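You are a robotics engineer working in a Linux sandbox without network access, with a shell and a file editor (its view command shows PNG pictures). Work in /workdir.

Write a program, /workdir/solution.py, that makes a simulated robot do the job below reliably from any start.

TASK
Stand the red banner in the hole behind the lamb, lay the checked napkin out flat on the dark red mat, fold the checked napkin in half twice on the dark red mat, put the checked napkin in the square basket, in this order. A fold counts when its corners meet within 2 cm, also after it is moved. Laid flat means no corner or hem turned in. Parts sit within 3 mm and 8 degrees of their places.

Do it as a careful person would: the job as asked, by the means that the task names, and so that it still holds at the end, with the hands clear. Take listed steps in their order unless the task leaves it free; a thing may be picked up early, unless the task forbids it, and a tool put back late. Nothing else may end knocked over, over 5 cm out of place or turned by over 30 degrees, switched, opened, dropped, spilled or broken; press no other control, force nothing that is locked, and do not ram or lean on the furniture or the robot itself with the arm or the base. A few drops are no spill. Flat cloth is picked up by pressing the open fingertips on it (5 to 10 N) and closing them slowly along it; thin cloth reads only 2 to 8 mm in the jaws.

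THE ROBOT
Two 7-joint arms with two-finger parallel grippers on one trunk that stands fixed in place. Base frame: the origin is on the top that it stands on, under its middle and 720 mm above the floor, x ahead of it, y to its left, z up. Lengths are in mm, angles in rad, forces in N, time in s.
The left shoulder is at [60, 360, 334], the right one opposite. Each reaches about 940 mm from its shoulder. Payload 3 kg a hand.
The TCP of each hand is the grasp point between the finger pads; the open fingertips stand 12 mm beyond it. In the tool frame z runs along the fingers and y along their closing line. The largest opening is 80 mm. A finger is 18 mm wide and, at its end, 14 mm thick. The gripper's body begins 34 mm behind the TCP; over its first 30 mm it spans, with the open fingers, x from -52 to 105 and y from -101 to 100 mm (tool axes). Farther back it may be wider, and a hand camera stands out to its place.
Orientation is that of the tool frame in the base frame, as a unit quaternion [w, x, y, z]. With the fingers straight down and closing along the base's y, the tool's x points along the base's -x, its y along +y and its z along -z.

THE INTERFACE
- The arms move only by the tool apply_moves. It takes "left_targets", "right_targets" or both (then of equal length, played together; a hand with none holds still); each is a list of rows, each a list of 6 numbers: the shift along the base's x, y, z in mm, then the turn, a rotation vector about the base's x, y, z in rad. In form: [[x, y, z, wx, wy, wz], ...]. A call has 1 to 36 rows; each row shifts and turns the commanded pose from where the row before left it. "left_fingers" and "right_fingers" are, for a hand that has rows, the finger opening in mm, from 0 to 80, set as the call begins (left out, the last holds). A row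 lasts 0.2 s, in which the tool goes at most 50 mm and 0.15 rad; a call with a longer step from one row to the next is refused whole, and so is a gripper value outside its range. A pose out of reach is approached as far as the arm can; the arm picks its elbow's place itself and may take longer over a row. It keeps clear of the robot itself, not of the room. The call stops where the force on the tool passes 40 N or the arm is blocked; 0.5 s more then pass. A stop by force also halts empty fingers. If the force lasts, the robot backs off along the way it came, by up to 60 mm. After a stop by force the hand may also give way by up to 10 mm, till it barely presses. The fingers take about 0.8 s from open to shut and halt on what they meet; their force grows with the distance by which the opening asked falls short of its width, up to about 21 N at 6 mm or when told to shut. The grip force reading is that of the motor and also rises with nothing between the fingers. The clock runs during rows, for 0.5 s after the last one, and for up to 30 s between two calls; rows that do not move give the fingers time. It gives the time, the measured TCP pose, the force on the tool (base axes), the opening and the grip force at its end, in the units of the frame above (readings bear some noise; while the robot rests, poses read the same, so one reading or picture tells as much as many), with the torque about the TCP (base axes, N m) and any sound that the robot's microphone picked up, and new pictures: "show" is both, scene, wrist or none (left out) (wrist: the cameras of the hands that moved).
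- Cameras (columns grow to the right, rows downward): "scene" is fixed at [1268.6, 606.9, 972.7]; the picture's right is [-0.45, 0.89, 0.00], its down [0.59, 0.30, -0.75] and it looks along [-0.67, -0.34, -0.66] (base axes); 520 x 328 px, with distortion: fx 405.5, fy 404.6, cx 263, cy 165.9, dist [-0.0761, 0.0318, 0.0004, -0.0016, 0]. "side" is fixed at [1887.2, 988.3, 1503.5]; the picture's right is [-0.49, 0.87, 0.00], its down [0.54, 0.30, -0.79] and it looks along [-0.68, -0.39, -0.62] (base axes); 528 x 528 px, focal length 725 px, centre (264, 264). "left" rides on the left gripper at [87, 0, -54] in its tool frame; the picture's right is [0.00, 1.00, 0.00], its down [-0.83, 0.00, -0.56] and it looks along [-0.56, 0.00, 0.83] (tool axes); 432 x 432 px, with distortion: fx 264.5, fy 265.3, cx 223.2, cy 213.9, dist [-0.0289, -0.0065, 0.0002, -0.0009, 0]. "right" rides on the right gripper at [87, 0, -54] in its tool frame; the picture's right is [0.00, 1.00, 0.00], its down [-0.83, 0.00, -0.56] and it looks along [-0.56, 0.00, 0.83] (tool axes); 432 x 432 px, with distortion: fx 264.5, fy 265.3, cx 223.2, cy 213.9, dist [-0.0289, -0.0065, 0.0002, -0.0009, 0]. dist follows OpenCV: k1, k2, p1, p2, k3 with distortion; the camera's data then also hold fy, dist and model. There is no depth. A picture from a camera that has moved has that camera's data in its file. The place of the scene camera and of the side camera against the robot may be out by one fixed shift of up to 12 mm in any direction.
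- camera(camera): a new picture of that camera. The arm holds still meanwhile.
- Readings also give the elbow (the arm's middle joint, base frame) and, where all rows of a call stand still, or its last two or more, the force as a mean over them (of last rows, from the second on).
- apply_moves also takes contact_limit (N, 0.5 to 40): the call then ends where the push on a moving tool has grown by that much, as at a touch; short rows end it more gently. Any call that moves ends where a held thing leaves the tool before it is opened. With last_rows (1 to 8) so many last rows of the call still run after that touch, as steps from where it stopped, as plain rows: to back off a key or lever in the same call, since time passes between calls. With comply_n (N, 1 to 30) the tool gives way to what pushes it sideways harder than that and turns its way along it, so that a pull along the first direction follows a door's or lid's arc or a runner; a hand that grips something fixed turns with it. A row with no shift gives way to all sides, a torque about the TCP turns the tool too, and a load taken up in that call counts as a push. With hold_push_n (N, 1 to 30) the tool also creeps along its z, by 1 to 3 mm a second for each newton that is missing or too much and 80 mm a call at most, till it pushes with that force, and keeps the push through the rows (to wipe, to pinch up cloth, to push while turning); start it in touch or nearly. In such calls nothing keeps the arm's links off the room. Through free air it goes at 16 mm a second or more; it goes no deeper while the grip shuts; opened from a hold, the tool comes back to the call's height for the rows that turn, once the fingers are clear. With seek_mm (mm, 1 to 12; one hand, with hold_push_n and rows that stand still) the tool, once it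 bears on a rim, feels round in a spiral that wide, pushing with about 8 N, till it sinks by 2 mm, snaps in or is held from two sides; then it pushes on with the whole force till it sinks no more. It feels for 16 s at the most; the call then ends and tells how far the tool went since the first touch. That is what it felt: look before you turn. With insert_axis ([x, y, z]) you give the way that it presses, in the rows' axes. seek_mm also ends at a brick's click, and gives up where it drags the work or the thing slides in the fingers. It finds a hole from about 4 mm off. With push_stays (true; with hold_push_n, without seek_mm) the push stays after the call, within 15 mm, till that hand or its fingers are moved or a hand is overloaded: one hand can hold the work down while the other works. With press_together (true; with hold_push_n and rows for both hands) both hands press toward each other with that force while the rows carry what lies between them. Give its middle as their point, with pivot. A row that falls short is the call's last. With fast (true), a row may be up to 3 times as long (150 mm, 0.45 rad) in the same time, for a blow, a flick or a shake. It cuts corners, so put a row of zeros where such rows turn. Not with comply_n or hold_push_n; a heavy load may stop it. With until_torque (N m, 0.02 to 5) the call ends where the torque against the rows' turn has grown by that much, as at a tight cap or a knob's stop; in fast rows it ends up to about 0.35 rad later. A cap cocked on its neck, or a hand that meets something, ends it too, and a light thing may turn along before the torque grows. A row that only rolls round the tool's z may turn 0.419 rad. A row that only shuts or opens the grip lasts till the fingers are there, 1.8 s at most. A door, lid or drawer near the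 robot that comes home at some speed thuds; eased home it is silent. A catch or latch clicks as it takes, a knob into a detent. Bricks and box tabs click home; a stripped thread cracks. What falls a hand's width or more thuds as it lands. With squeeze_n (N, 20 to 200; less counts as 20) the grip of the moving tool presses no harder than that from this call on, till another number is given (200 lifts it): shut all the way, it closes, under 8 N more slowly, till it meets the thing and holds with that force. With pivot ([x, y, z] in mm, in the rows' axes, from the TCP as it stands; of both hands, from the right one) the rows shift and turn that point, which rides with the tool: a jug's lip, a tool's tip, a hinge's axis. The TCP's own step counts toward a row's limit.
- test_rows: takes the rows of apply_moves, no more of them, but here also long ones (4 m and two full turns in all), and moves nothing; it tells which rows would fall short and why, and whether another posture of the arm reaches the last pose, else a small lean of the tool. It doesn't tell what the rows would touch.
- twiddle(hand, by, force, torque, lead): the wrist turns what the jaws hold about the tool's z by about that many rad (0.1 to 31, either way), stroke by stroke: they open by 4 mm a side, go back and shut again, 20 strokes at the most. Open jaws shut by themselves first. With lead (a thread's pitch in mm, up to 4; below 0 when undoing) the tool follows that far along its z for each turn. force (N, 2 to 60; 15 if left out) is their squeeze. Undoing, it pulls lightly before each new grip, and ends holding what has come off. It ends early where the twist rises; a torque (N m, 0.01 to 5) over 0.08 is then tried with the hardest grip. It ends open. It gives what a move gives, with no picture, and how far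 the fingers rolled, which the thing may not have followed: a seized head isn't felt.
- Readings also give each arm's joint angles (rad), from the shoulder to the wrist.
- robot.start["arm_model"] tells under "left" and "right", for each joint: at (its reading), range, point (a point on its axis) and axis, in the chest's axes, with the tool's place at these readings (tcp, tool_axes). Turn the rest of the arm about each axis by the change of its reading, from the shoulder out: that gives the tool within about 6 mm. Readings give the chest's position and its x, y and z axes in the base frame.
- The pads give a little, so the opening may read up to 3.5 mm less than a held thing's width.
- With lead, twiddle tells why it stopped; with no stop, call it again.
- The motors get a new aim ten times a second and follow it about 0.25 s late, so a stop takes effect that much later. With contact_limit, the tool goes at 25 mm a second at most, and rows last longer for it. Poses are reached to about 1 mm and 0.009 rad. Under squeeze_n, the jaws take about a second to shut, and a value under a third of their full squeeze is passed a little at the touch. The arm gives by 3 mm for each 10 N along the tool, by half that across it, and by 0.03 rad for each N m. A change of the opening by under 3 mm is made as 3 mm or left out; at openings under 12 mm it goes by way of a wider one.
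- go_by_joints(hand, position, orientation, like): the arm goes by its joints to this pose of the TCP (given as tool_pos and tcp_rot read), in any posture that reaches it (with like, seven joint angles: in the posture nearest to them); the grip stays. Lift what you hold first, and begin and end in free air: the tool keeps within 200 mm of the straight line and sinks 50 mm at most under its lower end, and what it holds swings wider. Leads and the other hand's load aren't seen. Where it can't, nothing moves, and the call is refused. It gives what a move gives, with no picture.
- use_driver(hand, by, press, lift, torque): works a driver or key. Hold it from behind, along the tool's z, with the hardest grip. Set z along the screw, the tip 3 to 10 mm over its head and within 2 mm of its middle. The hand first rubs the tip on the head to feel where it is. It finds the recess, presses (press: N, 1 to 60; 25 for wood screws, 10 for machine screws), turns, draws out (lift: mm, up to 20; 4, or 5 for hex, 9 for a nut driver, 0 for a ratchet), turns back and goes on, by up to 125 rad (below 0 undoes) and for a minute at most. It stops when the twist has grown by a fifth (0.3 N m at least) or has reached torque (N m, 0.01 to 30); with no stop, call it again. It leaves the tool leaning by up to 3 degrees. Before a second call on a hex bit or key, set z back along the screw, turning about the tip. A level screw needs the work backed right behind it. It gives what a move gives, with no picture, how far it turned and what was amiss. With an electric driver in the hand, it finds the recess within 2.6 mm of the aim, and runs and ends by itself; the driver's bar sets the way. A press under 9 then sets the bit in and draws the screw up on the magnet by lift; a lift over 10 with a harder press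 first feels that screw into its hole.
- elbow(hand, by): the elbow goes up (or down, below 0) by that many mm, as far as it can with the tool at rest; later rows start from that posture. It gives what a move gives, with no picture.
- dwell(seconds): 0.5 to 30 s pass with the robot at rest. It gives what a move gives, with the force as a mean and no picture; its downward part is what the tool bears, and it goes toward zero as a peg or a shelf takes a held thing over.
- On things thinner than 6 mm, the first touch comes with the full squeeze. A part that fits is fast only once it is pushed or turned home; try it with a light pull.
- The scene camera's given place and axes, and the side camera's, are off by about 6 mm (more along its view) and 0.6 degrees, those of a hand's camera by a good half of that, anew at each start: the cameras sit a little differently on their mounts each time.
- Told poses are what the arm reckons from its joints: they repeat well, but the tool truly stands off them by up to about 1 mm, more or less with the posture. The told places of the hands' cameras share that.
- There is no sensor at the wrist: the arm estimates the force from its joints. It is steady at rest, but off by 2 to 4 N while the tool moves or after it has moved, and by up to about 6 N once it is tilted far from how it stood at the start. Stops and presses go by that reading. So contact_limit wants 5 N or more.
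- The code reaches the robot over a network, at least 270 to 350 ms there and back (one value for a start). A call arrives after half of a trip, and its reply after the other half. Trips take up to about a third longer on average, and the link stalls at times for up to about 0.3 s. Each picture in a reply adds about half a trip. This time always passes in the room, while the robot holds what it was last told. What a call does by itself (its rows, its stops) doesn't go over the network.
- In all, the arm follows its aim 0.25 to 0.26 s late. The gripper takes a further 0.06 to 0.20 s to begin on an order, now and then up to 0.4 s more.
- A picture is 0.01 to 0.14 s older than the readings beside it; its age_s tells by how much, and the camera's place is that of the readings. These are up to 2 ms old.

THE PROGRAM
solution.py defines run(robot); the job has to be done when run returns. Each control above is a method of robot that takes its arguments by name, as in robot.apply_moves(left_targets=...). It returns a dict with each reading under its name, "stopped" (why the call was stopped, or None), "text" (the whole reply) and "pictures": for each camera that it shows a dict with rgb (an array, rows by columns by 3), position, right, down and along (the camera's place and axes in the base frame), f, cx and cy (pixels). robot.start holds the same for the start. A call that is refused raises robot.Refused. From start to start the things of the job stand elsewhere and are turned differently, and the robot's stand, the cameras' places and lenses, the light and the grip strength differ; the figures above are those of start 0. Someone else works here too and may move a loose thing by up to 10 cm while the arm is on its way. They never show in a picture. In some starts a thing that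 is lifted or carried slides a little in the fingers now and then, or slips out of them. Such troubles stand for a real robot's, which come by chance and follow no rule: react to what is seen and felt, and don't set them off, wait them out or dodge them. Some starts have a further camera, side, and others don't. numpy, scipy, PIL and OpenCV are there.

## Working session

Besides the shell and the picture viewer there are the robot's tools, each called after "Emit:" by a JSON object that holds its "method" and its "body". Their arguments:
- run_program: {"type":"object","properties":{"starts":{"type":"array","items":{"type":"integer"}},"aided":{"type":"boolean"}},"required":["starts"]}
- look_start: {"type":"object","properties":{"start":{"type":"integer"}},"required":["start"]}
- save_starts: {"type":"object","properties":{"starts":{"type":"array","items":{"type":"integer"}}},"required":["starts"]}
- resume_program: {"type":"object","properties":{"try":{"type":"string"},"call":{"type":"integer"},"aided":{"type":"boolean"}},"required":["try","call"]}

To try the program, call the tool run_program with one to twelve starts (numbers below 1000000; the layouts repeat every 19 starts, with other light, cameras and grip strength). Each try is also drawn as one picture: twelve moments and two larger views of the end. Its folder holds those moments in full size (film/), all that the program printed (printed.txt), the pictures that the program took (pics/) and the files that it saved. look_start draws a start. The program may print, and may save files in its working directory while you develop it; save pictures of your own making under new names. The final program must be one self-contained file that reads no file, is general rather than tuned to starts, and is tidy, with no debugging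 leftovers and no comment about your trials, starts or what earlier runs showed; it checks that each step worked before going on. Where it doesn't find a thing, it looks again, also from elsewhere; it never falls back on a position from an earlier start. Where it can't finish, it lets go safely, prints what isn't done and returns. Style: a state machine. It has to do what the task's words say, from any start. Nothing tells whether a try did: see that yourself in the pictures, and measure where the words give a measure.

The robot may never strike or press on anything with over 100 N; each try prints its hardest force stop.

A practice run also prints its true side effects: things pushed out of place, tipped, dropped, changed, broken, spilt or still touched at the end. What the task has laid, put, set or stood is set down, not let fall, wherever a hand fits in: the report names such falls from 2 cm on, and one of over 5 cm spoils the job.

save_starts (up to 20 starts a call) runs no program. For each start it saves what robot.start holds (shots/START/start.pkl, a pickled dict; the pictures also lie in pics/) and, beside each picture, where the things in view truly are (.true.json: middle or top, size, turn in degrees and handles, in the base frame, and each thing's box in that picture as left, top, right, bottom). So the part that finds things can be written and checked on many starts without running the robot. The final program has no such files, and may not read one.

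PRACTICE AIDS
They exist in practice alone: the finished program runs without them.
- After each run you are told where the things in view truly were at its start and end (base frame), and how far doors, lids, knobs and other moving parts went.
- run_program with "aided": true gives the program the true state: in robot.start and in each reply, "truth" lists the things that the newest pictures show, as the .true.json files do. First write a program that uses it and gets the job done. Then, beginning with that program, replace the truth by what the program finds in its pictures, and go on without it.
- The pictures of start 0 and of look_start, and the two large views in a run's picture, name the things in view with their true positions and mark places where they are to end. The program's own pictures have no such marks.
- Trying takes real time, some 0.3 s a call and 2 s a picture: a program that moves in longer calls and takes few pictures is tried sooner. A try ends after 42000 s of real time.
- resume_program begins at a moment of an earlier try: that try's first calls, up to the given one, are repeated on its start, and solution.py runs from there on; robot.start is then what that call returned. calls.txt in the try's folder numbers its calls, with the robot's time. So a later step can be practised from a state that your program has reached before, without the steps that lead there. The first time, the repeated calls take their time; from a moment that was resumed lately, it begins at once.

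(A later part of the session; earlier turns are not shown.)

Emit:
{"method": "run_program", "body": {"starts": [242,243,244,245,246,247,248,249,250], "aided": true}}

```text
start 242: the program ran to its end; ended at 395 s after 128 calls; force stops 0; side effects: napkin basket was pushed out of place; picture: runs/137_start242/film.png
truly, at the start (base frame, mm): plaster lamb middle [251.0, 217.0, 40.0], turned -159.0 degrees; easter banner middle [406.0, 202.0, 73.0], turned -100.0 degrees; checked napkin middle [599.0, 322.0, 11.0], its own corners [[504.0, 440.0, 1.0], [507.0, 224.0, 1.0], [690.0, 192.0, 1.0], [683.0, 427.0, 1.0]], 48% lying open; dark red mat top [420.0, -154.0, 4.0], turned -91.0 degrees; square basket top [361.0, 413.0, 5.0], turned -90.0 degrees; square basket middle [361.0, 413.0, 15.0], turned -90.0 degrees; white egg middle [546.0, 742.0, 71.0], turned 0.0 degrees; dark red mat middle [420.0, -154.0, 2.0], turned -91.0 degrees; dye bowl middle [290.0, 750.0, 80.0], turned 0.0 degrees; white egg middle [494.0, 794.0, 71.0], turned 0.0 degrees; banner block middle [411.0, 229.0, 12.0], turned -100.0 degrees; boiled egg tray middle [520.0, 820.0, 50.0], turned 90.0 degrees; white egg middle [546.0, 846.0, 71.0], turned 0.0 degrees
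truly, at the end (base frame, mm): plaster lamb middle [251.0, 217.0, 40.0], turned -159.0 degrees; easter banner middle [316.0, 221.0, 71.0], turned -28.0 degrees; checked napkin middle [618.0, 35.0, 14.0], its own corners [[520.0, 32.0, 10.0], [515.0, 35.0, 12.0], [515.0, 36.0, 11.0], [526.0, 26.0, 11.0]], 27% lying open; dark red mat top [420.0, -154.0, 4.0], turned -91.0 degrees; square basket top [617.0, 32.0, 9.0], turned -137.0 degrees; square basket middle [617.0, 32.0, 19.0], turned -137.0 degrees; small t-shirt middle [369.0, -584.0, 52.0], its own corners (two of the hem, then the upper outer ends) [[479.0, -559.0, 55.0], [476.0, -634.0, 49.0], [397.0, -651.0, 51.0], [400.0, -521.0, 52.0]], the middle of its top edge [480.0, -582.0, 51.0], 29% lying open; folded t-shirt middle [376.0, -582.0, 31.0], turned -89.0 degrees; folded t-shirt middle [387.0, -589.0, 10.0], turned -91.0 degrees; dark red mat middle [420.0, -154.0, 2.0], turned -91.0 degrees; banner block middle [410.0, 229.0, 12.0], turned -100.0 degrees
{on:9} find plan [0.48] fetc [0.75] spre [1.00] smoo [1.00] fold [0.53/4,9] fold Ur [0.28/18(-6,-9,0)(-13,6,0)(-11,8,1)] s0=0.28/18 nip_ [0.28/18] brin [0.28/18] g2.2= pin= g3.2= draw Ul [0.27/15(0,-8,1)(-1,6,1)(-1,6,2)] s0=0.27/15 nip_ [0.27/15] t=394 real 711

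start 243: the program ran to its end; ended at 385 s after 120 calls; force stops 0; side effects: napkin basket was pushed out of place; picture: runs/137_start243/film.png
truly, at the start (base frame, mm): plaster lamb middle [286.0, 211.0, 40.0], turned -159.0 degrees; easter banner middle [460.0, 209.0, 73.0], turned -105.0 degrees; checked napkin middle [599.0, 322.0, 11.0], its own corners [[504.0, 440.0, 1.0], [507.0, 224.0, 1.0], [690.0, 192.0, 1.0], [683.0, 427.0, 1.0]], 48% lying open; dark red mat top [432.0, -155.0, 4.0], turned -90.0 degrees; square basket top [361.0, 413.0, 5.0], turned -90.0 degrees; dark red mat middle [432.0, -155.0, 2.0], turned -90.0 degrees; banner block middle [467.0, 235.0, 12.0], turned -105.0 degrees; white egg middle [546.0, 742.0, 71.0], turned 0.0 degrees; square basket middle [361.0, 413.0, 15.0], turned -90.0 degrees; white egg middle [494.0, 794.0, 71.0], turned 0.0 degrees; dye bowl middle [290.0, 750.0, 80.0], turned 0.0 degrees; boiled egg tray middle [520.0, 820.0, 50.0], turned 90.0 degrees; white egg middle [546.0, 846.0, 71.0], turned 0.0 degrees
truly, at the end (base frame, mm): plaster lamb middle [286.0, 211.0, 40.0], turned -159.0 degrees; easter banner middle [351.0, 214.0, 71.0], turned -27.0 degrees; checked napkin middle [628.0, 39.0, 14.0], its own corners [[531.0, 33.0, 10.0], [525.0, 31.0, 12.0], [522.0, 30.0, 10.0], [534.0, 25.0, 10.0]], 27% lying open; dark red mat top [432.0, -155.0, 4.0], turned -90.0 degrees; square basket top [619.0, 38.0, 9.0], turned -137.0 degrees; square basket middle [619.0, 38.0, 19.0], turned -137.0 degrees; small t-shirt middle [369.0, -584.0, 52.0], its own corners (two of the hem, then the upper outer ends) [[479.0, -559.0, 55.0], [476.0, -634.0, 49.0], [397.0, -651.0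, 51.0], [400.0, -521.0, 52.0]], the middle of its top edge [480.0, -582.0, 51.0], 29% lying open; folded t-shirt middle [376.0, -582.0, 31.0], turned -89.0 degrees; folded t-shirt middle [387.0, -589.0, 10.0], turned -91.0 degrees; banner block middle [467.0, 235.0, 12.0], turned -105.0 degrees; dark red mat middle [432.0, -155.0, 2.0], turned -90.0 degrees
{on:12} find plan [0.48] fetc [0.72] spre [0.99] smoo [1.00] fold [0.52/6,8] fold Ur [0.27/17(-8,-4,0)(-15,8,0)(-10,7,1)] s0=0.27/17 nip_ [0.27/17] brin [0.27/17] g1.8= g2.1= draw Ul [0.27/13(-4,-8,0)(-8,4,0)(-6,3,2)] s0=0.27/13 nip_ [0.27/13] t=385 real 689

start 244: the program ran to its end; ended at 395 s after 120 calls; force stops 0; side effects: napkin basket was pushed out of place; picture: runs/137_start244/film.png
truly, at the start (base frame, mm): plaster lamb middle [229.0, 228.0, 40.0], turned -163.0 degrees; easter banner middle [341.0, 224.0, 73.0], turned -95.0 degrees; checked napkin middle [599.0, 322.0, 11.0], its own corners [[504.0, 440.0, 1.0], [507.0, 224.0, 1.0], [690.0, 192.0, 1.0], [683.0, 427.0, 1.0]], 48% lying open; dark red mat top [404.0, -149.0, 4.0], turned -91.0 degrees; square basket top [361.0, 413.0, 5.0], turned -90.0 degrees; square basket middle [361.0, 413.0, 15.0], turned -90.0 degrees; dye bowl middle [290.0, 750.0, 80.0], turned 0.0 degrees; white egg middle [546.0, 742.0, 71.0], turned 0.0 degrees; white egg middle [494.0, 794.0, 71.0], turned 0.0 degrees; dark red mat middle [404.0, -149.0, 2.0], turned -91.0 degrees; boiled egg tray middle [520.0, 820.0, 50.0], turned 90.0 degrees; white egg middle [546.0, 846.0, 71.0], turned 0.0 degrees; banner block middle [343.0, 251.0, 12.0], turned -95.0 degrees
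truly, at the end (base frame, mm): plaster lamb middle [228.0, 228.0, 40.0], turned -163.0 degrees; easter banner middle [294.0, 227.0, 71.0], turned -33.0 degrees; checked napkin middle [625.0, 24.0, 16.0], its own corners [[526.0, 34.0, 10.0], [537.0, 35.0, 32.0], [521.0, 37.0, 12.0], [537.0, 20.0, 10.0]], 25% lying open; dark red mat top [404.0, -149.0, 4.0], turned -91.0 degrees; square basket top [625.0, 23.0, 9.0], turned -140.0 degrees; square basket middle [625.0, 23.0, 19.0], turned -140.0 degrees; small t-shirt middle [369.0, -584.0, 52.0], its own corners (two of the hem, then the upper outer ends) [[479.0, -559.0, 55.0], [476.0, -634.0, 49.0], [397.0, -651.0, 51.0], [400.0, -521.0, 52.0]], the middle of its top edge [480.0, -582.0, 51.0], 29% lying open; folded t-shirt middle [376.0, -582.0, 31.0], turned -89.0 degrees; folded t-shirt middle [387.0, -589.0, 10.0], turned -91.0 degrees; dark red mat middle [404.0, -149.0, 2.0], turned -91.0 degrees
{on:9,len:134} find plan Ul [0.48] fetc [0.76] spre [1.00] smoo [1.00] fold [0.51/9,24] fold [0.27/34(-1,-13,0)(-6,14,2)(10,11,22)] s0=0.27/34 nip_ [0.27/34] brin [0.27/34] g2.2= g1.4= draw Ur [0.25/27(-2,-18,0)(-1,6,2)(8,-7,22)] s0=0.25/27 nip_ [0.25/27] t=395 real 703

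start 245: the program ran to its end; ended at 382 s after 118 calls; force stops 0; side effects: napkin basket was pushed out of place; picture: runs/137_start245/film.png
truly, at the start (base frame, mm): plaster lamb middle [267.0, 217.0, 40.0], turned -179.0 degrees; easter banner middle [392.0, 206.0, 73.0], turned -73.0 degrees; checked napkin middle [599.0, 322.0, 11.0], its own corners [[504.0, 440.0, 1.0], [507.0, 224.0, 1.0], [690.0, 192.0, 1.0], [683.0, 427.0, 1.0]], 48% lying open; dark red mat top [424.0, -152.0, 4.0], turned -92.0 degrees; square basket top [361.0, 413.0, 5.0], turned -90.0 degrees; square basket middle [361.0, 413.0, 15.0], turned -90.0 degrees; white egg middle [546.0, 742.0, 71.0], turned 0.0 degrees; banner block middle [383.0, 232.0, 12.0], turned -73.0 degrees; white egg middle [494.0, 794.0, 71.0], turned 0.0 degrees; dark red mat middle [424.0, -152.0, 2.0], turned -92.0 degrees; dye bowl middle [290.0, 750.0, 80.0], turned 0.0 degrees
truly, at the end (base frame, mm): plaster lamb middle [267.0, 217.0, 40.0], turned -179.0 degrees; easter banner middle [336.0, 205.0, 71.0], turned -25.0 degrees; checked napkin middle [636.0, 21.0, 19.0], its own corners [[545.0, -13.0, 10.0], [541.0, 35.0, 12.0], [526.0, 21.0, 10.0], [550.0, 3.0, 10.0]], 26% lying open; dark red mat top [424.0, -152.0, 4.0], turned -92.0 degrees; square basket top [622.0, 21.0, 9.0], turned -143.0 degrees; square basket middle [622.0, 21.0, 19.0], turned -143.0 degrees; small t-shirt middle [369.0, -584.0, 52.0], its own corners (two of the hem, then the upper outer ends) [[479.0, -559.0, 55.0], [476.0, -634.0, 49.0], [397.0, -651.0, 51.0], [400.0, -521.0, 52.0]], the middle of its top edge [480.0, -582.0, 51.0], 29% lying open; folded t-shirt middle [376.0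, -582.0, 31.0], turned -89.0 degrees; folded t-shirt middle [387.0, -589.0, 10.0], turned -91.0 degrees; dark red mat middle [424.0, -152.0, 2.0], turned -92.0 degrees; banner block middle [383.0, 232.0, 12.0], turned -73.0 degrees
{on:9} find plan [0.48] fetc [0.73] spre Ur [0.99] smoo [1.00] fold [0.52/4,11] fold [0.28/44(7,7,0)(4,41,0)(18,40,2)] s0=0.28/44 nip_ [0.28/44] brin [0.28/44] g1.6= g2.9= draw [0.26/48(15,8,0)(11,37,0)(31,37,2)] s0=0.26/48 nip_ [0.26/48] t=382 real 692

start 246: the program ran to its end; ended at 380 s after 119 calls; force stops 0; side effects: napkin basket was pushed out of place; picture: runs/137_start246/film.png
truly, at the start (base frame, mm): plaster lamb middle [271.0, 226.0, 40.0], turned 153.0 degrees; easter banner middle [408.0, 218.0, 73.0], turned -81.0 degrees; checked napkin middle [599.0, 322.0, 11.0], its own corners [[504.0, 440.0, 1.0], [507.0, 224.0, 1.0], [690.0, 192.0, 1.0], [683.0, 427.0, 1.0]], 48% lying open; dark red mat top [406.0, -148.0, 4.0], turned -91.0 degrees; square basket top [361.0, 413.0, 5.0], turned -90.0 degrees; square basket middle [361.0, 413.0, 15.0], turned -90.0 degrees; dark red mat middle [406.0, -148.0, 2.0], turned -91.0 degrees; white egg middle [546.0, 742.0, 71.0], turned 0.0 degrees; banner block middle [404.0, 245.0, 12.0], turned -81.0 degrees; white egg middle [494.0, 794.0, 71.0], turned 0.0 degrees; dye bowl middle [290.0, 750.0, 80.0], turned 0.0 degrees; boiled egg tray middle [520.0, 820.0, 50.0], turned 90.0 degrees
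truly, at the end (base frame, mm): plaster lamb middle [271.0, 225.0, 40.0], turned 153.0 degrees; easter banner middle [334.0, 192.0, 71.0], turned -30.0 degrees; checked napkin middle [563.0, 40.0, 26.0], its own corners [[462.0, 13.0, 40.0], [526.0, 85.0, 37.0], [513.0, 133.0, 43.0], [525.0, 113.0, 43.0]], 25% lying open; dark red mat top [406.0, -148.0, 4.0], turned -91.0 degrees; square basket top [619.0, 32.0, 9.0], turned -138.0 degrees; square basket middle [619.0, 32.0, 19.0], turned -138.0 degrees; small t-shirt middle [369.0, -584.0, 52.0], its own corners (two of the hem, then the upper outer ends) [[479.0, -559.0, 55.0], [476.0, -634.0, 49.0], [397.0, -651.0, 51.0], [400.0, -521.0, 52.0]], the middle of its top edge [480.0, -582.0, 51.0], 29% lying open; folded t-shirt middle [376.0, -582.0, 31.0], turned -89.0 degrees; folded t-shirt middle [387.0, -589.0, 10.0], turned -91.0 degrees; banner block middle [404.0, 245.0, 12.0], turned -81.0 degrees; dark red mat middle [406.0, -148.0, 2.0], turned -91.0 degrees
{on:12} find plan [0.48] fetc [0.75] spre [1.00] smoo [1.00] fold [0.51/4,9] fold [0.26/65(-15,39,0)(-16,63,0)(-23,1,1)] s0=0.26/65 nip_ [0.26/65] brin [0.26/65] g1.8= g1.5= draw Ul Ur [0.25/23,29(115,26,3)(121,49,3)(96,6,-3)] t=379 real 670

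start 247: the program ran to its end; ended at 385 s after 118 calls; force stops 0; side effects: napkin basket was pushed out of place; picture: runs/137_start247/film.png
truly, at the start (base frame, mm): plaster lamb middle [226.0, 230.0, 40.0], turned 152.0 degrees; easter banner middle [435.0, 214.0, 73.0], turned -84.0 degrees; checked napkin middle [599.0, 322.0, 11.0], its own corners [[504.0, 440.0, 1.0], [507.0, 224.0, 1.0], [690.0, 192.0, 1.0], [683.0, 427.0, 1.0]], 48% lying open; dark red mat top [447.0, -151.0, 4.0], turned -90.0 degrees; square basket top [361.0, 413.0, 5.0], turned -90.0 degrees; square basket middle [361.0, 413.0, 15.0], turned -90.0 degrees; banner block middle [432.0, 241.0, 12.0], turned -84.0 degrees; dark red mat middle [447.0, -151.0, 2.0], turned -90.0 degrees; white egg middle [546.0, 742.0, 71.0], turned 0.0 degrees; dye bowl middle [290.0, 750.0, 80.0], turned 0.0 degrees; white egg middle [494.0, 794.0, 71.0], turned 0.0 degrees
truly, at the end (base frame, mm): plaster lamb middle [226.0, 230.0, 40.0], turned 152.0 degrees; easter banner middle [287.0, 193.0, 71.0], turned -38.0 degrees; checked napkin middle [648.0, 35.0, 15.0], its own corners [[545.0, 34.0, 10.0], [545.0, 28.0, 22.0], [544.0, 25.0, 14.0], [566.0, 15.0, 11.0]], 27% lying open; dark red mat top [447.0, -151.0, 4.0], turned -90.0 degrees; square basket top [625.0, 32.0, 9.0], turned -140.0 degrees; square basket middle [625.0, 32.0, 19.0], turned -140.0 degrees; small t-shirt middle [369.0, -584.0, 52.0], its own corners (two of the hem, then the upper outer ends) [[479.0, -559.0, 55.0], [476.0, -634.0, 49.0], [397.0, -651.0, 51.0], [400.0, -521.0, 52.0]], the middle of its top edge [480.0, -582.0, 51.0], 29% lying open; folded t-shirt middle [376.0,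 -582.0, 31.0], turned -89.0 degrees; folded t-shirt middle [387.0, -589.0, 10.0], turned -91.0 degrees; dark red mat middle [447.0, -151.0, 2.0], turned -90.0 degrees; banner block middle [431.0, 241.0, 12.0], turned -84.0 degrees
{on:9,len:134} find plan [0.48] fetc [0.77] spre [1.00] smoo [1.00] fold [0.53/9,12] fold [0.27/37(-3,-23,0)(-11,4,2)(-6,13,10)] s0=0.27/37 nip_ [0.27/37] brin [0.27/37] g2.1= g5.7= draw Ur [0.27/28(1,-28,1)(-7,-6,4)(-4,-4,12)] s0=0.27/28 nip_ [0.27/28] t=385 real 708

start 248: the program ran to its end; ended at 429 s after 140 calls; force stops 0; side effects: napkin basket was pushed out of place; picture: runs/137_start248/film.png
truly, at the start (base frame, mm): plaster lamb middle [292.0, 217.0, 40.0], turned 162.0 degrees; easter banner middle [437.0, 200.0, 73.0], turned -83.0 degrees; checked napkin middle [599.0, 322.0, 11.0], its own corners [[504.0, 440.0, 1.0], [507.0, 224.0, 1.0], [690.0, 192.0, 1.0], [683.0, 427.0, 1.0]], 48% lying open; dark red mat top [414.0, -150.0, 4.0], turned -90.0 degrees; square basket top [361.0, 413.0, 5.0], turned -90.0 degrees; square basket middle [361.0, 413.0, 15.0], turned -90.0 degrees; dye bowl middle [290.0, 750.0, 80.0], turned 0.0 degrees; white egg middle [546.0, 742.0, 71.0], turned 0.0 degrees; banner block middle [433.0, 227.0, 12.0], turned -83.0 degrees; white egg middle [494.0, 794.0, 71.0], turned 0.0 degrees; dark red mat middle [414.0, -150.0, 2.0], turned -90.0 degrees; boiled egg tray middle [520.0, 820.0, 50.0], turned 90.0 degrees
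truly, at the end (base frame, mm): plaster lamb middle [291.0, 217.0, 40.0], turned 162.0 degrees; easter banner middle [358.0, 192.0, 71.0], turned -26.0 degrees; checked napkin middle [620.0, 53.0, 15.0], its own corners [[520.0, 28.0, 14.0], [519.0, 39.0, 10.0], [534.0, 18.0, 18.0], [536.0, 14.0, 10.0]], 26% lying open; dark red mat top [414.0, -150.0, 4.0], turned -90.0 degrees; square basket top [609.0, 45.0, 9.0], turned -136.0 degrees; square basket middle [609.0, 45.0, 19.0], turned -136.0 degrees; small t-shirt middle [369.0, -584.0, 52.0], its own corners (two of the hem, then the upper outer ends) [[479.0, -559.0, 55.0], [476.0, -634.0, 49.0], [397.0, -651.0, 51.0], [400.0, -521.0, 52.0]], the middle of its top edge [480.0, -582.0, 51.0], 29% lying open; folded t-shirt middle [376.0, -582.0, 31.0], turned -89.0 degrees; folded t-shirt middle [387.0, -589.0, 10.0], turned -91.0 degrees; banner block middle [434.0, 227.0, 12.0], turned -84.0 degrees; dark red mat middle [414.0, -150.0, 2.0], turned -90.0 degrees
{on:9} find plan [0.48] fetc [0.70] spre Ul [0.95] smoo [0.97] fold [0.51/15,43] fold [0.28/31(-1,-16,0)(-7,-17,1)(16,-3,16)] s18=0.28/31 s13=0.28/18 nip_ [0.28/18] brin [0.28/18] pin= g6.4= g3.1= draw Ul Ur [0.26/29(7,-18,-3)(1,-18,-3)(16,7,1)] s14=0.26/29 s11=0.26/30 nip_ [0.26/30] t=428 real 782

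start 249: the program ran to its end; ended at 479 s after 158 calls; force stops 0; side effects: napkin basket was pushed out of place; picture: runs/137_start249/film.png
truly, at the start (base frame, mm): plaster lamb middle [277.0, 204.0, 40.0], turned -178.0 degrees; easter banner middle [411.0, 214.0, 73.0], turned -78.0 degrees; checked napkin middle [599.0, 322.0, 11.0], its own corners [[504.0, 440.0, 1.0], [507.0, 224.0, 1.0], [690.0, 192.0, 1.0], [683.0, 427.0, 1.0]], 48% lying open; dark red mat top [414.0, -145.0, 4.0], turned -89.0 degrees; square basket top [361.0, 413.0, 5.0], turned -90.0 degrees; square basket middle [361.0, 413.0, 15.0], turned -90.0 degrees; dark red mat middle [414.0, -145.0, 2.0], turned -89.0 degrees; banner block middle [406.0, 241.0, 12.0], turned -78.0 degrees; white egg middle [546.0, 742.0, 71.0], turned 0.0 degrees; dye bowl middle [290.0, 750.0, 80.0], turned 0.0 degrees; white egg middle [494.0, 794.0, 71.0], turned 0.0 degrees
truly, at the end (base frame, mm): plaster lamb middle [276.0, 205.0, 40.0], turned -177.0 degrees; easter banner middle [346.0, 194.0, 71.0], turned -27.0 degrees; checked napkin middle [634.0, 11.0, 16.0], its own corners [[539.0, -16.0, 10.0], [535.0, 22.0, 16.0], [526.0, 15.0, 10.0], [547.0, -2.0, 11.0]], 26% lying open; dark red mat top [414.0, -145.0, 4.0], turned -89.0 degrees; square basket top [621.0, 22.0, 9.0], turned -143.0 degrees; square basket middle [621.0, 22.0, 19.0], turned -143.0 degrees; small t-shirt middle [369.0, -584.0, 52.0], its own corners (two of the hem, then the upper outer ends) [[479.0, -559.0, 55.0], [476.0, -634.0, 49.0], [397.0, -651.0, 51.0], [400.0, -521.0, 52.0]], the middle of its top edge [480.0, -582.0, 51.0], 29% lying open; folded t-shirt middle [376.0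, -582.0, 31.0], turned -89.0 degrees; folded t-shirt middle [387.0, -589.0, 10.0], turned -91.0 degrees; dark red mat middle [414.0, -145.0, 2.0], turned -89.0 degrees; banner block middle [406.0, 240.0, 12.0], turned -78.0 degrees
bring_basket: stopped in row 11 (left hand): the held thing left the tool
bring_basket: stopped in row 19 (left hand): the held thing left the tool
bring_basket: stopped in row 10 (left hand): the held thing left the tool
{on:12} find plan [0.48] fetc [0.73] spre [1.00] smoo [1.00] fold [0.51/7,11] fold Ur [0.28/38(4,4,0)(4,35,0)(18,33,1)] s0=0.28/38 nip_ [0.28/38] brin [0.28/38] brin [0.28/38] brin [0.28/38] brin Ul [0.28/38] g1.6= g3.6= draw Ul [0.26/40(16,3,0)(13,27,0)(29,28,1)] s26=0.26/40 s30=0.26/39 nip_ [0.26/39] t=479 real 776

start 250: the program ran to its end; ended at 387 s after 119 calls; force stops 0; side effects: napkin basket was pushed out of place; picture: runs/137_start250/film.png
truly, at the start (base frame, mm): plaster lamb middle [225.0, 224.0, 40.0], turned 161.0 degrees; easter banner middle [430.0, 217.0, 73.0], turned -98.0 degrees; checked napkin middle [599.0, 322.0, 11.0], its own corners [[504.0, 440.0, 1.0], [507.0, 224.0, 1.0], [690.0, 192.0, 1.0], [683.0, 427.0, 1.0]], 48% lying open; dark red mat top [419.0, -157.0, 4.0], turned -89.0 degrees; square basket top [361.0, 413.0, 5.0], turned -90.0 degrees; square basket middle [361.0, 413.0, 15.0], turned -90.0 degrees; banner block middle [433.0, 244.0, 12.0], turned -98.0 degrees; white egg middle [546.0, 742.0, 71.0], turned 0.0 degrees; white egg middle [494.0, 794.0, 71.0], turned 0.0 degrees; dye bowl middle [290.0, 750.0, 80.0], turned 0.0 degrees; dark red mat middle [419.0, -157.0, 2.0], turned -89.0 degrees; boiled egg tray middle [520.0,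 820.0, 50.0], turned 90.0 degrees
truly, at the end (base frame, mm): plaster lamb middle [226.0, 224.0, 40.0], turned 161.0 degrees; easter banner middle [291.0, 195.0, 71.0], turned -33.0 degrees; checked napkin middle [637.0, 33.0, 14.0], its own corners [[538.0, 25.0, 10.0], [534.0, 33.0, 12.0], [530.0, 32.0, 11.0], [544.0, 21.0, 11.0]], 28% lying open; dark red mat top [419.0, -157.0, 4.0], turned -89.0 degrees; square basket top [626.0, 30.0, 9.0], turned -141.0 degrees; square basket middle [626.0, 30.0, 19.0], turned -141.0 degrees; small t-shirt middle [369.0, -584.0, 52.0], its own corners (two of the hem, then the upper outer ends) [[479.0, -559.0, 55.0], [476.0, -634.0, 49.0], [397.0, -651.0, 51.0], [400.0, -521.0, 52.0]], the middle of its top edge [480.0, -582.0, 51.0], 29% lying open; folded t-shirt middle [376.0, -582.0, 31.0], turned -89.0 degrees; folded t-shirt middle [387.0, -589.0, 10.0], turned -91.0 degrees; banner block middle [433.0, 244.0, 12.0], turned -98.0 degrees; dark red mat middle [419.0, -157.0, 2.0], turned -89.0 degrees
{on:9,len:134} find plan [0.48] fetc [0.73] spre [1.00] smoo [1.00] fold [0.52/4,11] fold [0.28/20(-8,-6,0)(-11,13,1)(-6,12,2)] s0=0.28/20 nip_ [0.28/20] brin [0.28/20] g2.1= g4.9= draw Ur [0.28/18(1,-7,1)(-1,11,1)(3,8,2)] s0=0.28/18 nip_ [0.28/18] t=387 real 691
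```

```bash
cd /workdir; ls; wc -l src/*; cat src/a_core.py
```

```text
__pycache__
dev
mk.sh
pics
runs
shots
solution.py
src
start0
tmp
  260 src/a_core.py
  339 src/b_vision.py
  155 src/c_cloth.py
  598 src/d_job.py
 1352 total
"""Stand the banner behind the lamb, spread the napkin, fold it twice and put it in the basket.

A state machine: each state looks, acts, checks the outcome and names the next state.
All looking is done with the left hand's camera. Lengths are in mm, angles in degrees.
"""
from collections import Counter
from contextlib import suppress
from itertools import combinations, permutations

import cv2
import numpy as np
from scipy import ndimage
from scipy.spatial.transform import Rotation

LEFT, RIGHT = 'left', 'right'
BOTH = (LEFT, RIGHT)
UP = np.array([0.0, 0.0, 1.0])

# The robot
SHOULDER = {LEFT: np.array([60.0, 360.0]), RIGHT: np.array([60.0, -360.0])}
MIN_REACH, MAX_REACH = 300.0, 780.0       # from under the shoulder, with the fingers down
CAMERA_IN_TOOL = np.array([87.0, 0.0, -54.0])
CAMERA_TILT = 34.0                        # between the camera's view and the fingers
PADS_IN_TOOL = np.array([1.2, 0.0, 1.7])  # midway between the open pads' outlines
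PADS_APART = 89.0
REST = {LEFT: np.array([520.0, 300.0, 320.0]), RIGHT: np.array([520.0, -480.0, 300.0])}
RUNWAY, RUNWAY_START = 45.0, np.array([330.0, -240.0])   # the longest line that both hands reach side by side
TRAVEL_Z = 200.0                          # the fingers clear everything on the table

# The things
MAT_SIZE, MAT_TOP = (520.0, 600.0), 4.0
BASKET_SIDE, BASKET_WALL, BASKET_RIM, BASKET_FLOOR = 220.0, 7.0, 30.0, 5.0
HOLE_RADIUS, HOLE_TOP, HOLE_DEPTH = 4.6, 22.0, 17.0
POLE_RADIUS, POLE_LENGTH = 4.0, 131.0     # from the foot to the middle of the ball
BALL_RADIUS, BALL_HEIGHT = 5.0, 138.0
CROSS_OUT, CROSS_HEIGHT = 20.0, 111.0     # the flag's cross, out from under the ball
BLOCK_TOP, BLOCK_LEAN = 24.0, 3.5         # in its block the banner leans toward its flag
GRIP_BELOW_BALL, POLE_PITCH = 18.0, 20.0  # how the hand holds the pole
NAPKIN_SIDE, CLOTH = 300.0, 1.3


class Setback(Exception):
    """A step did not work as planned; the state machine decides how to go on."""


class Slipped(Setback):
    """The robot stopped because something left the fingers."""


# ---------------------------------------------------------------- geometry

def norm(v):
    return float(np.linalg.norm(v))


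def unit(v):
    return np.asarray(v, float) / max(norm(v), 1e-9)


def at(p, z):
    """The point above or below p at height z."""
    return np.array([p[0], p[1], z], float)


def heading(angle):
    return np.array([np.cos(np.radians(angle)), np.sin(np.radians(angle))])


def bearing(v):
    return float(np.degrees(np.arctan2(v[1], v[0])))


def nearest_turn(angle, near, period=360.0):
    return (angle - near + period / 2) % period - period / 2 + near


def angle_between(a, b):
    return float(np.degrees(np.arccos(np.clip(unit(a) @ unit(b), -1, 1))))


def resample(path, step):
    """Points along a path, a step apart."""
    run = np.r_[0, np.cumsum(np.linalg.norm(np.diff(path, axis=0), axis=1))]
    return np.stack([np.interp(np.arange(0, run[-1], step), run, c) for c in path.T], 1)


def turn_onto(a, b):
    """The smallest rotation that takes direction a to direction b."""
    axis = unit(np.cross(a, b))
    return Rotation.from_rotvec(axis * np.radians(angle_between(a, b))).as_matrix()


def tool(yaw=0.0, pitch=0.0, roll=0.0):
    """Fingers down and closing across the yaw's heading; pitch leans the wrist along it."""
    turn = Rotation.from_euler('ZYX', [yaw, pitch, roll], degrees=True).as_matrix()
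    return turn @ np.diag([-1.0, 1.0, -1.0])


def easy_yaw(hand, place):
    """The middle of the yaws that a hand can take over a place."""
    return bearing(place[:2] - SHOULDER[hand]) + (-45 if hand == LEFT else 45)


def reach(hand, place):
    return norm(place[:2] - SHOULDER[hand])


def within_reach(hand, place, least=MIN_REACH + 20, most=np.inf):
    """The nearest place that lies between those distances from a hand's shoulder."""
    return SHOULDER[hand] + np.clip(reach(hand, place), least, most) * unit(place[:2] - SHOULDER[hand])


def can_press(hand, place):
    """Close to its shoulder an arm does not press steadily."""
    return 460 < reach(hand, place) < MAX_REACH


# ---------------------------------------------------------------- arms

class Arms:
    """Moves the hands through absolute poses and keeps the latest readings."""

    MAX_ROWS, MAX_TURN = 36, 0.13

    def __init__(self, robot):
        self.robot = robot
        self.reply = robot.start
        self.aim = {}
        self.forget_aims(BOTH)

    def forget_aims(self, hands):
        self.aim.update({h: (self.position(h), self.rotation(h)) for h in hands})

    def position(self, hand):
        return np.array(self.reply[hand + '_tool_pos'], float)

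    def rotation(self, hand):
        w, x, y, z = self.reply[hand + '_tcp_rot']
        return Rotation.from_quat([x, y, z, w]).as_matrix()

    def opening(self, hand):
        return float(self.reply[hand + '_gripper_width'])

    def force(self, hand):
        return np.array(self.reply[hand + '_wrist_force'], float)

    def send(self, rows, fingers=None, **options):
        """One call of rows for each hand; raises Setback if it ends early."""
        for hand in rows:
            options[hand + '_targets'] = [[float(x) for x in row] for row in rows[hand]]
            if fingers is not None:
                options[hand + '_fingers'] = float(fingers)
        try:
            self.reply = self.robot.apply_moves(**options)
        except self.robot.Refused as refusal:
            self.forget_aims(rows)
            raise Setback(f'a move was refused: {refusal}') from None
        if self.reply['stopped']:
            self.forget_aims(rows)
            kind = Slipped if 'left the tool' in self.reply['stopped'] else Setback
            raise kind(self.reply['stopped'].split(';')[0])

    def follow(self, paths, step=45.0, fingers=None, picture=False, slack=12.0):
        """Lead each hand through its (position, rotation) waypoints; None keeps the last one.

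        step is the length of a row: one number, or one for each waypoint.
        """
        aim = {h: self.aim[h] for h in paths}
        rows = {h: [] for h in paths}
        legs = list(zip(*paths.values()))
        for leg, length in zip(legs, np.broadcast_to(step, len(legs))):
            change = {}
            for hand, (p, r) in zip(paths, leg):
                p0, r0 = aim[hand]
                aim[hand] = (p0 if p is None else np.array(p, float), r0 if r is None else r)
                turn = Rotation.from_matrix(aim[hand][1] @ r0.T).as_rotvec()
                change[hand] = np.r_[aim[hand][0] - p0, turn]
            need = max(max(norm(c[:3]) / length, norm(c[3:]) / self.MAX_TURN) for c in change.values())
            count = max(1, int(np.ceil(need)))
            for hand in paths:
                rows[hand] += [change[hand] / count] * count
        total = len(next(iter(rows.values())))
        for first in range(0, total, self.MAX_ROWS):
            last = first + self.MAX_ROWS
            options = {'show': 'wrist'} if picture and last >= total else {}
            self.send({h: r[first:last] for h, r in rows.items()}, None if first else fingers, **options)
        self.aim.update(aim)
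        for hand, (p, r) in aim.items():
            askew = Rotation.from_matrix(r @ self.rotation(hand).T).magnitude()
            if norm(p - self.position(hand)) > slack or askew > 0.1:
                self.forget_aims(paths)
                raise Setback(f'the {hand} hand fell short of its aim')

    def go(self, hand, position=None, rotation=None, **options):
        self.follow({hand: [(position, rotation)]}, **options)

    def shift(self, shifts, **options):
        self.follow({h: [(self.aim[h][0] + d, None)] for h, d in shifts.items()}, **options)

    def rise(self, hands, z, **options):
        """Bring those of the hands that are lower up to z."""
        low = [h for h in hands if self.aim[h][0][2] < z - 1]
        if low:
            self.follow({h: [(at(self.aim[h][0], np.clip(45, self.aim[h][0][2], z)), None),
                             (at(within_reach(h, self.aim[h][0]), z), None)] for h in low}, **options)

    def travel(self, hand, position, rotation, **options):
        """Go to a pose over the top of everything on the table, turning the way the wrist can."""
        poses = self.aim[hand], (position, rotation)
        here, there = (p if p[2] > TRAVEL_Z else at(within_reach(hand, p), TRAVEL_Z) for p, _ in poses)
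        yaws = [nearest_turn(bearing(r[:, 1]) - 90, easy_yaw(hand, p)) for p, r in poses]
        midway = [((here + there) / 2, tool(np.mean(yaws)))] if np.ptp(yaws) > 150 else []
        self.follow({hand: [(here, None), *midway, (there, rotation), (position, None), (None, None)]}, **options)

    def untwist(self, hand):
        """Bring an arm that has begun to wind itself up back to its plain posture."""
        joints = self.reply[hand + '_joint angles']
        if abs(joints[2]) > 0.58 or abs(joints[6] + np.pi / 4) > 2.7:
            with suppress(Setback):
                self.rise([hand], 300)
            plain = np.multiply(self.robot.start[hand + '_joint angles'], (0, 1, 0, 1, 0, 1, 0))
            with suppress(self.robot.Refused):
                self.reply = self.robot.go_by_joints(hand=hand, position=REST[hand].tolist(),
                                                     orientation=[0, 0, 1, 0], like=plain.tolist())
            self.forget_aims([hand])

    def set_fingers(self, hands, opening):
        self.send({h: [np.zeros(6)] for h in hands}, opening)

    def move_jaws(self, shifts, opening):
        """Bring the fingers to an opening in steps while each hand shifts, so that one fingertip can stand still."""
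        now = max(self.opening(h) for h in shifts)
        steps = max(1, int(abs(opening - now) / 11.5))
        for width in np.linspace(now, opening, steps + 1)[1:]:
            with suppress(Slipped):
                self.follow({h: [(self.aim[h][0] + d / steps, None), (None, None)] for h, d in shifts.items()},
                            fingers=width)


class Ridge:
    """Both hands, back to back, with a ridge of cloth between them; turn is the bearing from left to right."""

    def __init__(self, arms, length, turn, pitch):
        self.arms, self.length, self.turn, self.pitch = arms, length, turn, pitch

    def _follow(self, stages, **options):
        self.arms.follow({hand: [(at(middle - (self.length / 2 + 1) * heading(turn + back), z),
                                  tool(turn + back, self.pitch)) for middle, z, turn in stages]
                          for hand, back in zip(BOTH, (0, 180))}, **options)

    def lead(self, origin, facing, waypoints, **options):
        """Lead the ridge's middle through waypoints: how far from the origin toward facing, and how high."""
        self._follow([(origin + ahead * heading(facing), z, self.turn) for ahead, z in waypoints], **options)

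    def swing(self, place, z, turn, **options):
        """Carry the ridge to a place and turn it on the way, keeping its length."""
        middle = np.mean([self.arms.aim[hand][0][:2] for hand in BOTH], 0)
        stages = zip(np.linspace(middle, place, 5)[1:], np.linspace(self.turn, turn, 5)[1:])
        self.turn = turn
        self._follow([(point, z, turn) for point, turn in stages] + [(place, z, turn)] * 4, **options)
```

```bash
cd /workdir; cat src/c_cloth.py
```

```text
# ---------------------------------------------------------------- the napkin's shape

def left_of(direction):
    return np.array([-direction[1], direction[0]])


def deal(grips):
    """Which hand takes which of two grips, each a place and a closing direction."""
    return dict(zip(BOTH, sorted(grips, key=lambda grip: grip[0] @ heading(-55))))


def within_press(grips):
    return all(can_press(hand, grip[0]) for hand, grip in deal(grips).items())


class Corner:
    """A corner of an outline, with the directions of the hems that leave it."""

    def __init__(self, outline, index):
        self.index = index
        self.ahead, self.behind, meet = self.hems(outline, 6, 32)
        self.angle = (bearing(self.behind) - bearing(self.ahead)) % 360
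        self.inward = heading(bearing(self.ahead) + self.angle / 2)
        self.point = meet if norm(meet - outline[index]) < 7 else outline[index]
        self.ideal = self.hems(outline, 22, 70)[2]
        self.blunt = float(((outline - self.ideal) @ self.inward).min())

    def hems(self, outline, near, far):
        """The directions of the two hems between those distances from the corner, and where their lines meet."""
        arms = [outline[(self.index + sign * np.arange(near, far)) % len(outline)] for sign in (1, -1)]
        ahead, behind = (unit(outer.mean(0) - inner.mean(0)) for inner, outer in (np.split(arm, 2) for arm in arms))
        run = np.linalg.lstsq(np.c_[ahead, -behind], arms[1].mean(0) - arms[0].mean(0), rcond=None)[0][0]
        return ahead, behind, arms[0].mean(0) + run * ahead


class Napkin:
    """The napkin's outline from above: anticlockwise points, a millimetre apart."""

    def __init__(self, outline, whole):
        self.whole = whole
        smooth = ndimage.gaussian_filter1d(outline, 2.0, axis=0, mode='wrap')
        self.outline = resample(np.r_[smooth, smooth[:1]], 1.0)
        self.share = area(self.outline) / NAPKIN_SIDE ** 2
        self.box = Box(self.outline)

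    def peaks(self, span):
        """The indices at which the outline juts out sharply, taken over that span to either side."""
        ahead, behind = (np.roll(self.outline, shift, 0) - self.outline for shift in (-span, span))
        angle = np.degrees(np.arctan2(*behind.T[::-1]) - np.arctan2(*ahead.T[::-1])) % 360
        sharpest = angle == ndimage.minimum_filter1d(angle, 2 * span + 1, mode='wrap')
        return np.flatnonzero(sharpest & (angle < 130))

    def corners(self):
        return [Corner(self.outline, index) for index in self.peaks(20)]

    def tips(self, course):
        """The tips of the layers that show at the corner which points along course."""
        front = self.outline[np.argmax(self.outline @ heading(course))]
        return np.array([front] + [p for p in self.outline[self.peaks(5)]
                                   if norm(p - front) < 36 and (front - p) @ heading(course) < 16])

    def corner_toward(self, direction):
        return Corner(self.outline, int(np.argmax(self.outline @ direction)))

    def stretch(self, first, second):
        """The outline from one corner on to another."""
        count = (second.index - first.index) % len(self.outline) + 1
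        return np.roll(self.outline, -first.index, 0)[:count]

    def side(self, facing):
        """The side whose outward bearing is nearest to facing."""
        return Side(self, *(self.corner_toward(heading(self.box.facing(facing) + turn)) for turn in (-45, 45)))

    def sides(self):
        return [self.side(self.box.yaw + turn) for turn in (0, 90, 180, 270)]

    def best_hem(self, facing):
        """The stretch within reach that looks most like a whole hem and faces that way, or None."""
        sides = [Side(self, a, b) for a, b in permutations(self.corners(), 2)]
        hems = [s for s in sides if 200 < s.length < 320 and s.flaw() < 140 * self.share and s.in_reach()]
        return min(hems, default=None, key=lambda s: s.flaw() - 25 * heading(s.facing) @ heading(facing))

    def diagonal(self):
        """Grips for two corners that lie so far apart that they are opposite ones, or None."""
        first, second = (self.corner_toward(sign * self.box.axes[np.argmax(self.box.size)]) for sign in (1, -1))
        grips = [(c.point + 32 * c.inward, left_of(c.inward)) for c in (first, second)]
        return grips if within_press(grips) and norm(first.point - second.point) > 365 else None

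    def bluntest_corner(self):
        return max((side.first for side in self.sides()), key=lambda corner: corner.blunt)

    def is_taut(self):
        return self.share > 0.92 and all(s.length > 278 and s.bend < 18 for s in self.sides())

    def is_flat(self):
        return self.is_taut() and self.bluntest_corner().blunt < 11.5

    def is_folded(self, times):
        short, long = np.sort(self.box.size)
        if times == 1:
            return 0.47 < self.share < 0.52 and short < 162 and 295 < long < 319 and max(s.bend for s in self.sides()) < 16
        return 0.21 < self.share < 0.3 and long < 180

    def is_packet(self):
        return 0.18 < self.share < 0.3 and self.box.size.max() < 190


class Side:
    """The part of a napkin's outline between two of its corners."""

    def __init__(self, napkin, first, second):
        self.first, self.second = first, second
        self.points = napkin.stretch(first, second)
        self.length = norm(second.point - first.point)
        self.along = unit(second.point - first.point)
        self.facing = bearing(self.along) - 90
        self.bend = float(np.abs((self.points - first.point) @ left_of(self.along)).max())

    def flaw(self):
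        """How unlike a whole hem with two square corners this side is."""
        skew = sum(max(abs(corner.angle - 90) - 20, 0) for corner in (self.first, self.second))
        return abs(self.length - NAPKIN_SIDE) + abs(len(self.points) - NAPKIN_SIDE) + self.bend + skew

    def in_reach(self):
        return within_press(self.corner_grips())

    def middle_grip(self, inset, onward=0.0):
        """A place set in from the side's middle, and the side's direction there."""
        run = (self.points - self.first.point) @ self.along - onward
        a, b = (self.points[np.argmin(np.abs(run - self.length / 2 - reach))] for reach in (-30, 30))
        return (a + b) / 2 + inset * left_of(unit(b - a)), unit(b - a)

    def corner_grips(self, depth=33.0, inset=12.0):
        """For each end, a place on the adjoining side and a closing direction across this one."""
        ends = ((self.first.point, self.first.behind, self.first.ahead),
                (self.second.point, self.second.ahead, self.second.behind))
        return [(point + depth * adjoining + inset * own, unit(adjoining + left_of(self.along)))
                for point, adjoining, own in ends]


def find_napkin(view, grounds, z, half=340, cell=1.0):
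    """The napkin, or None. On the grounds' warm colours all of it shows, elsewhere its blue checks do."""
    plan = Plan(view, at(view.origin, z), half, cell)
    r, _, b = channels(plan.rgb)
    on_ground = np.any([plan.within(ground.corners(-10)) for ground in grounds if ground], 0)
    checks = plan.closed(is_blue(plan.rgb) & plan.seen, 22)
    cloth = plan.opened(np.where(on_ground, (b > 0.8 * r) & plan.seen, checks), 5)
    for outline in plan.outlines(cloth)[:4]:
        inside = plan.within(outline)
        if area(outline) > 5000 and checks[inside].mean() > 0.6 and np.percentile(r[inside], 85) > 0.5:
            rim = ndimage.binary_dilation(inside, iterations=3)
            return Napkin(outline, whole=bool(plan.seen[rim].all()))
    return None
```

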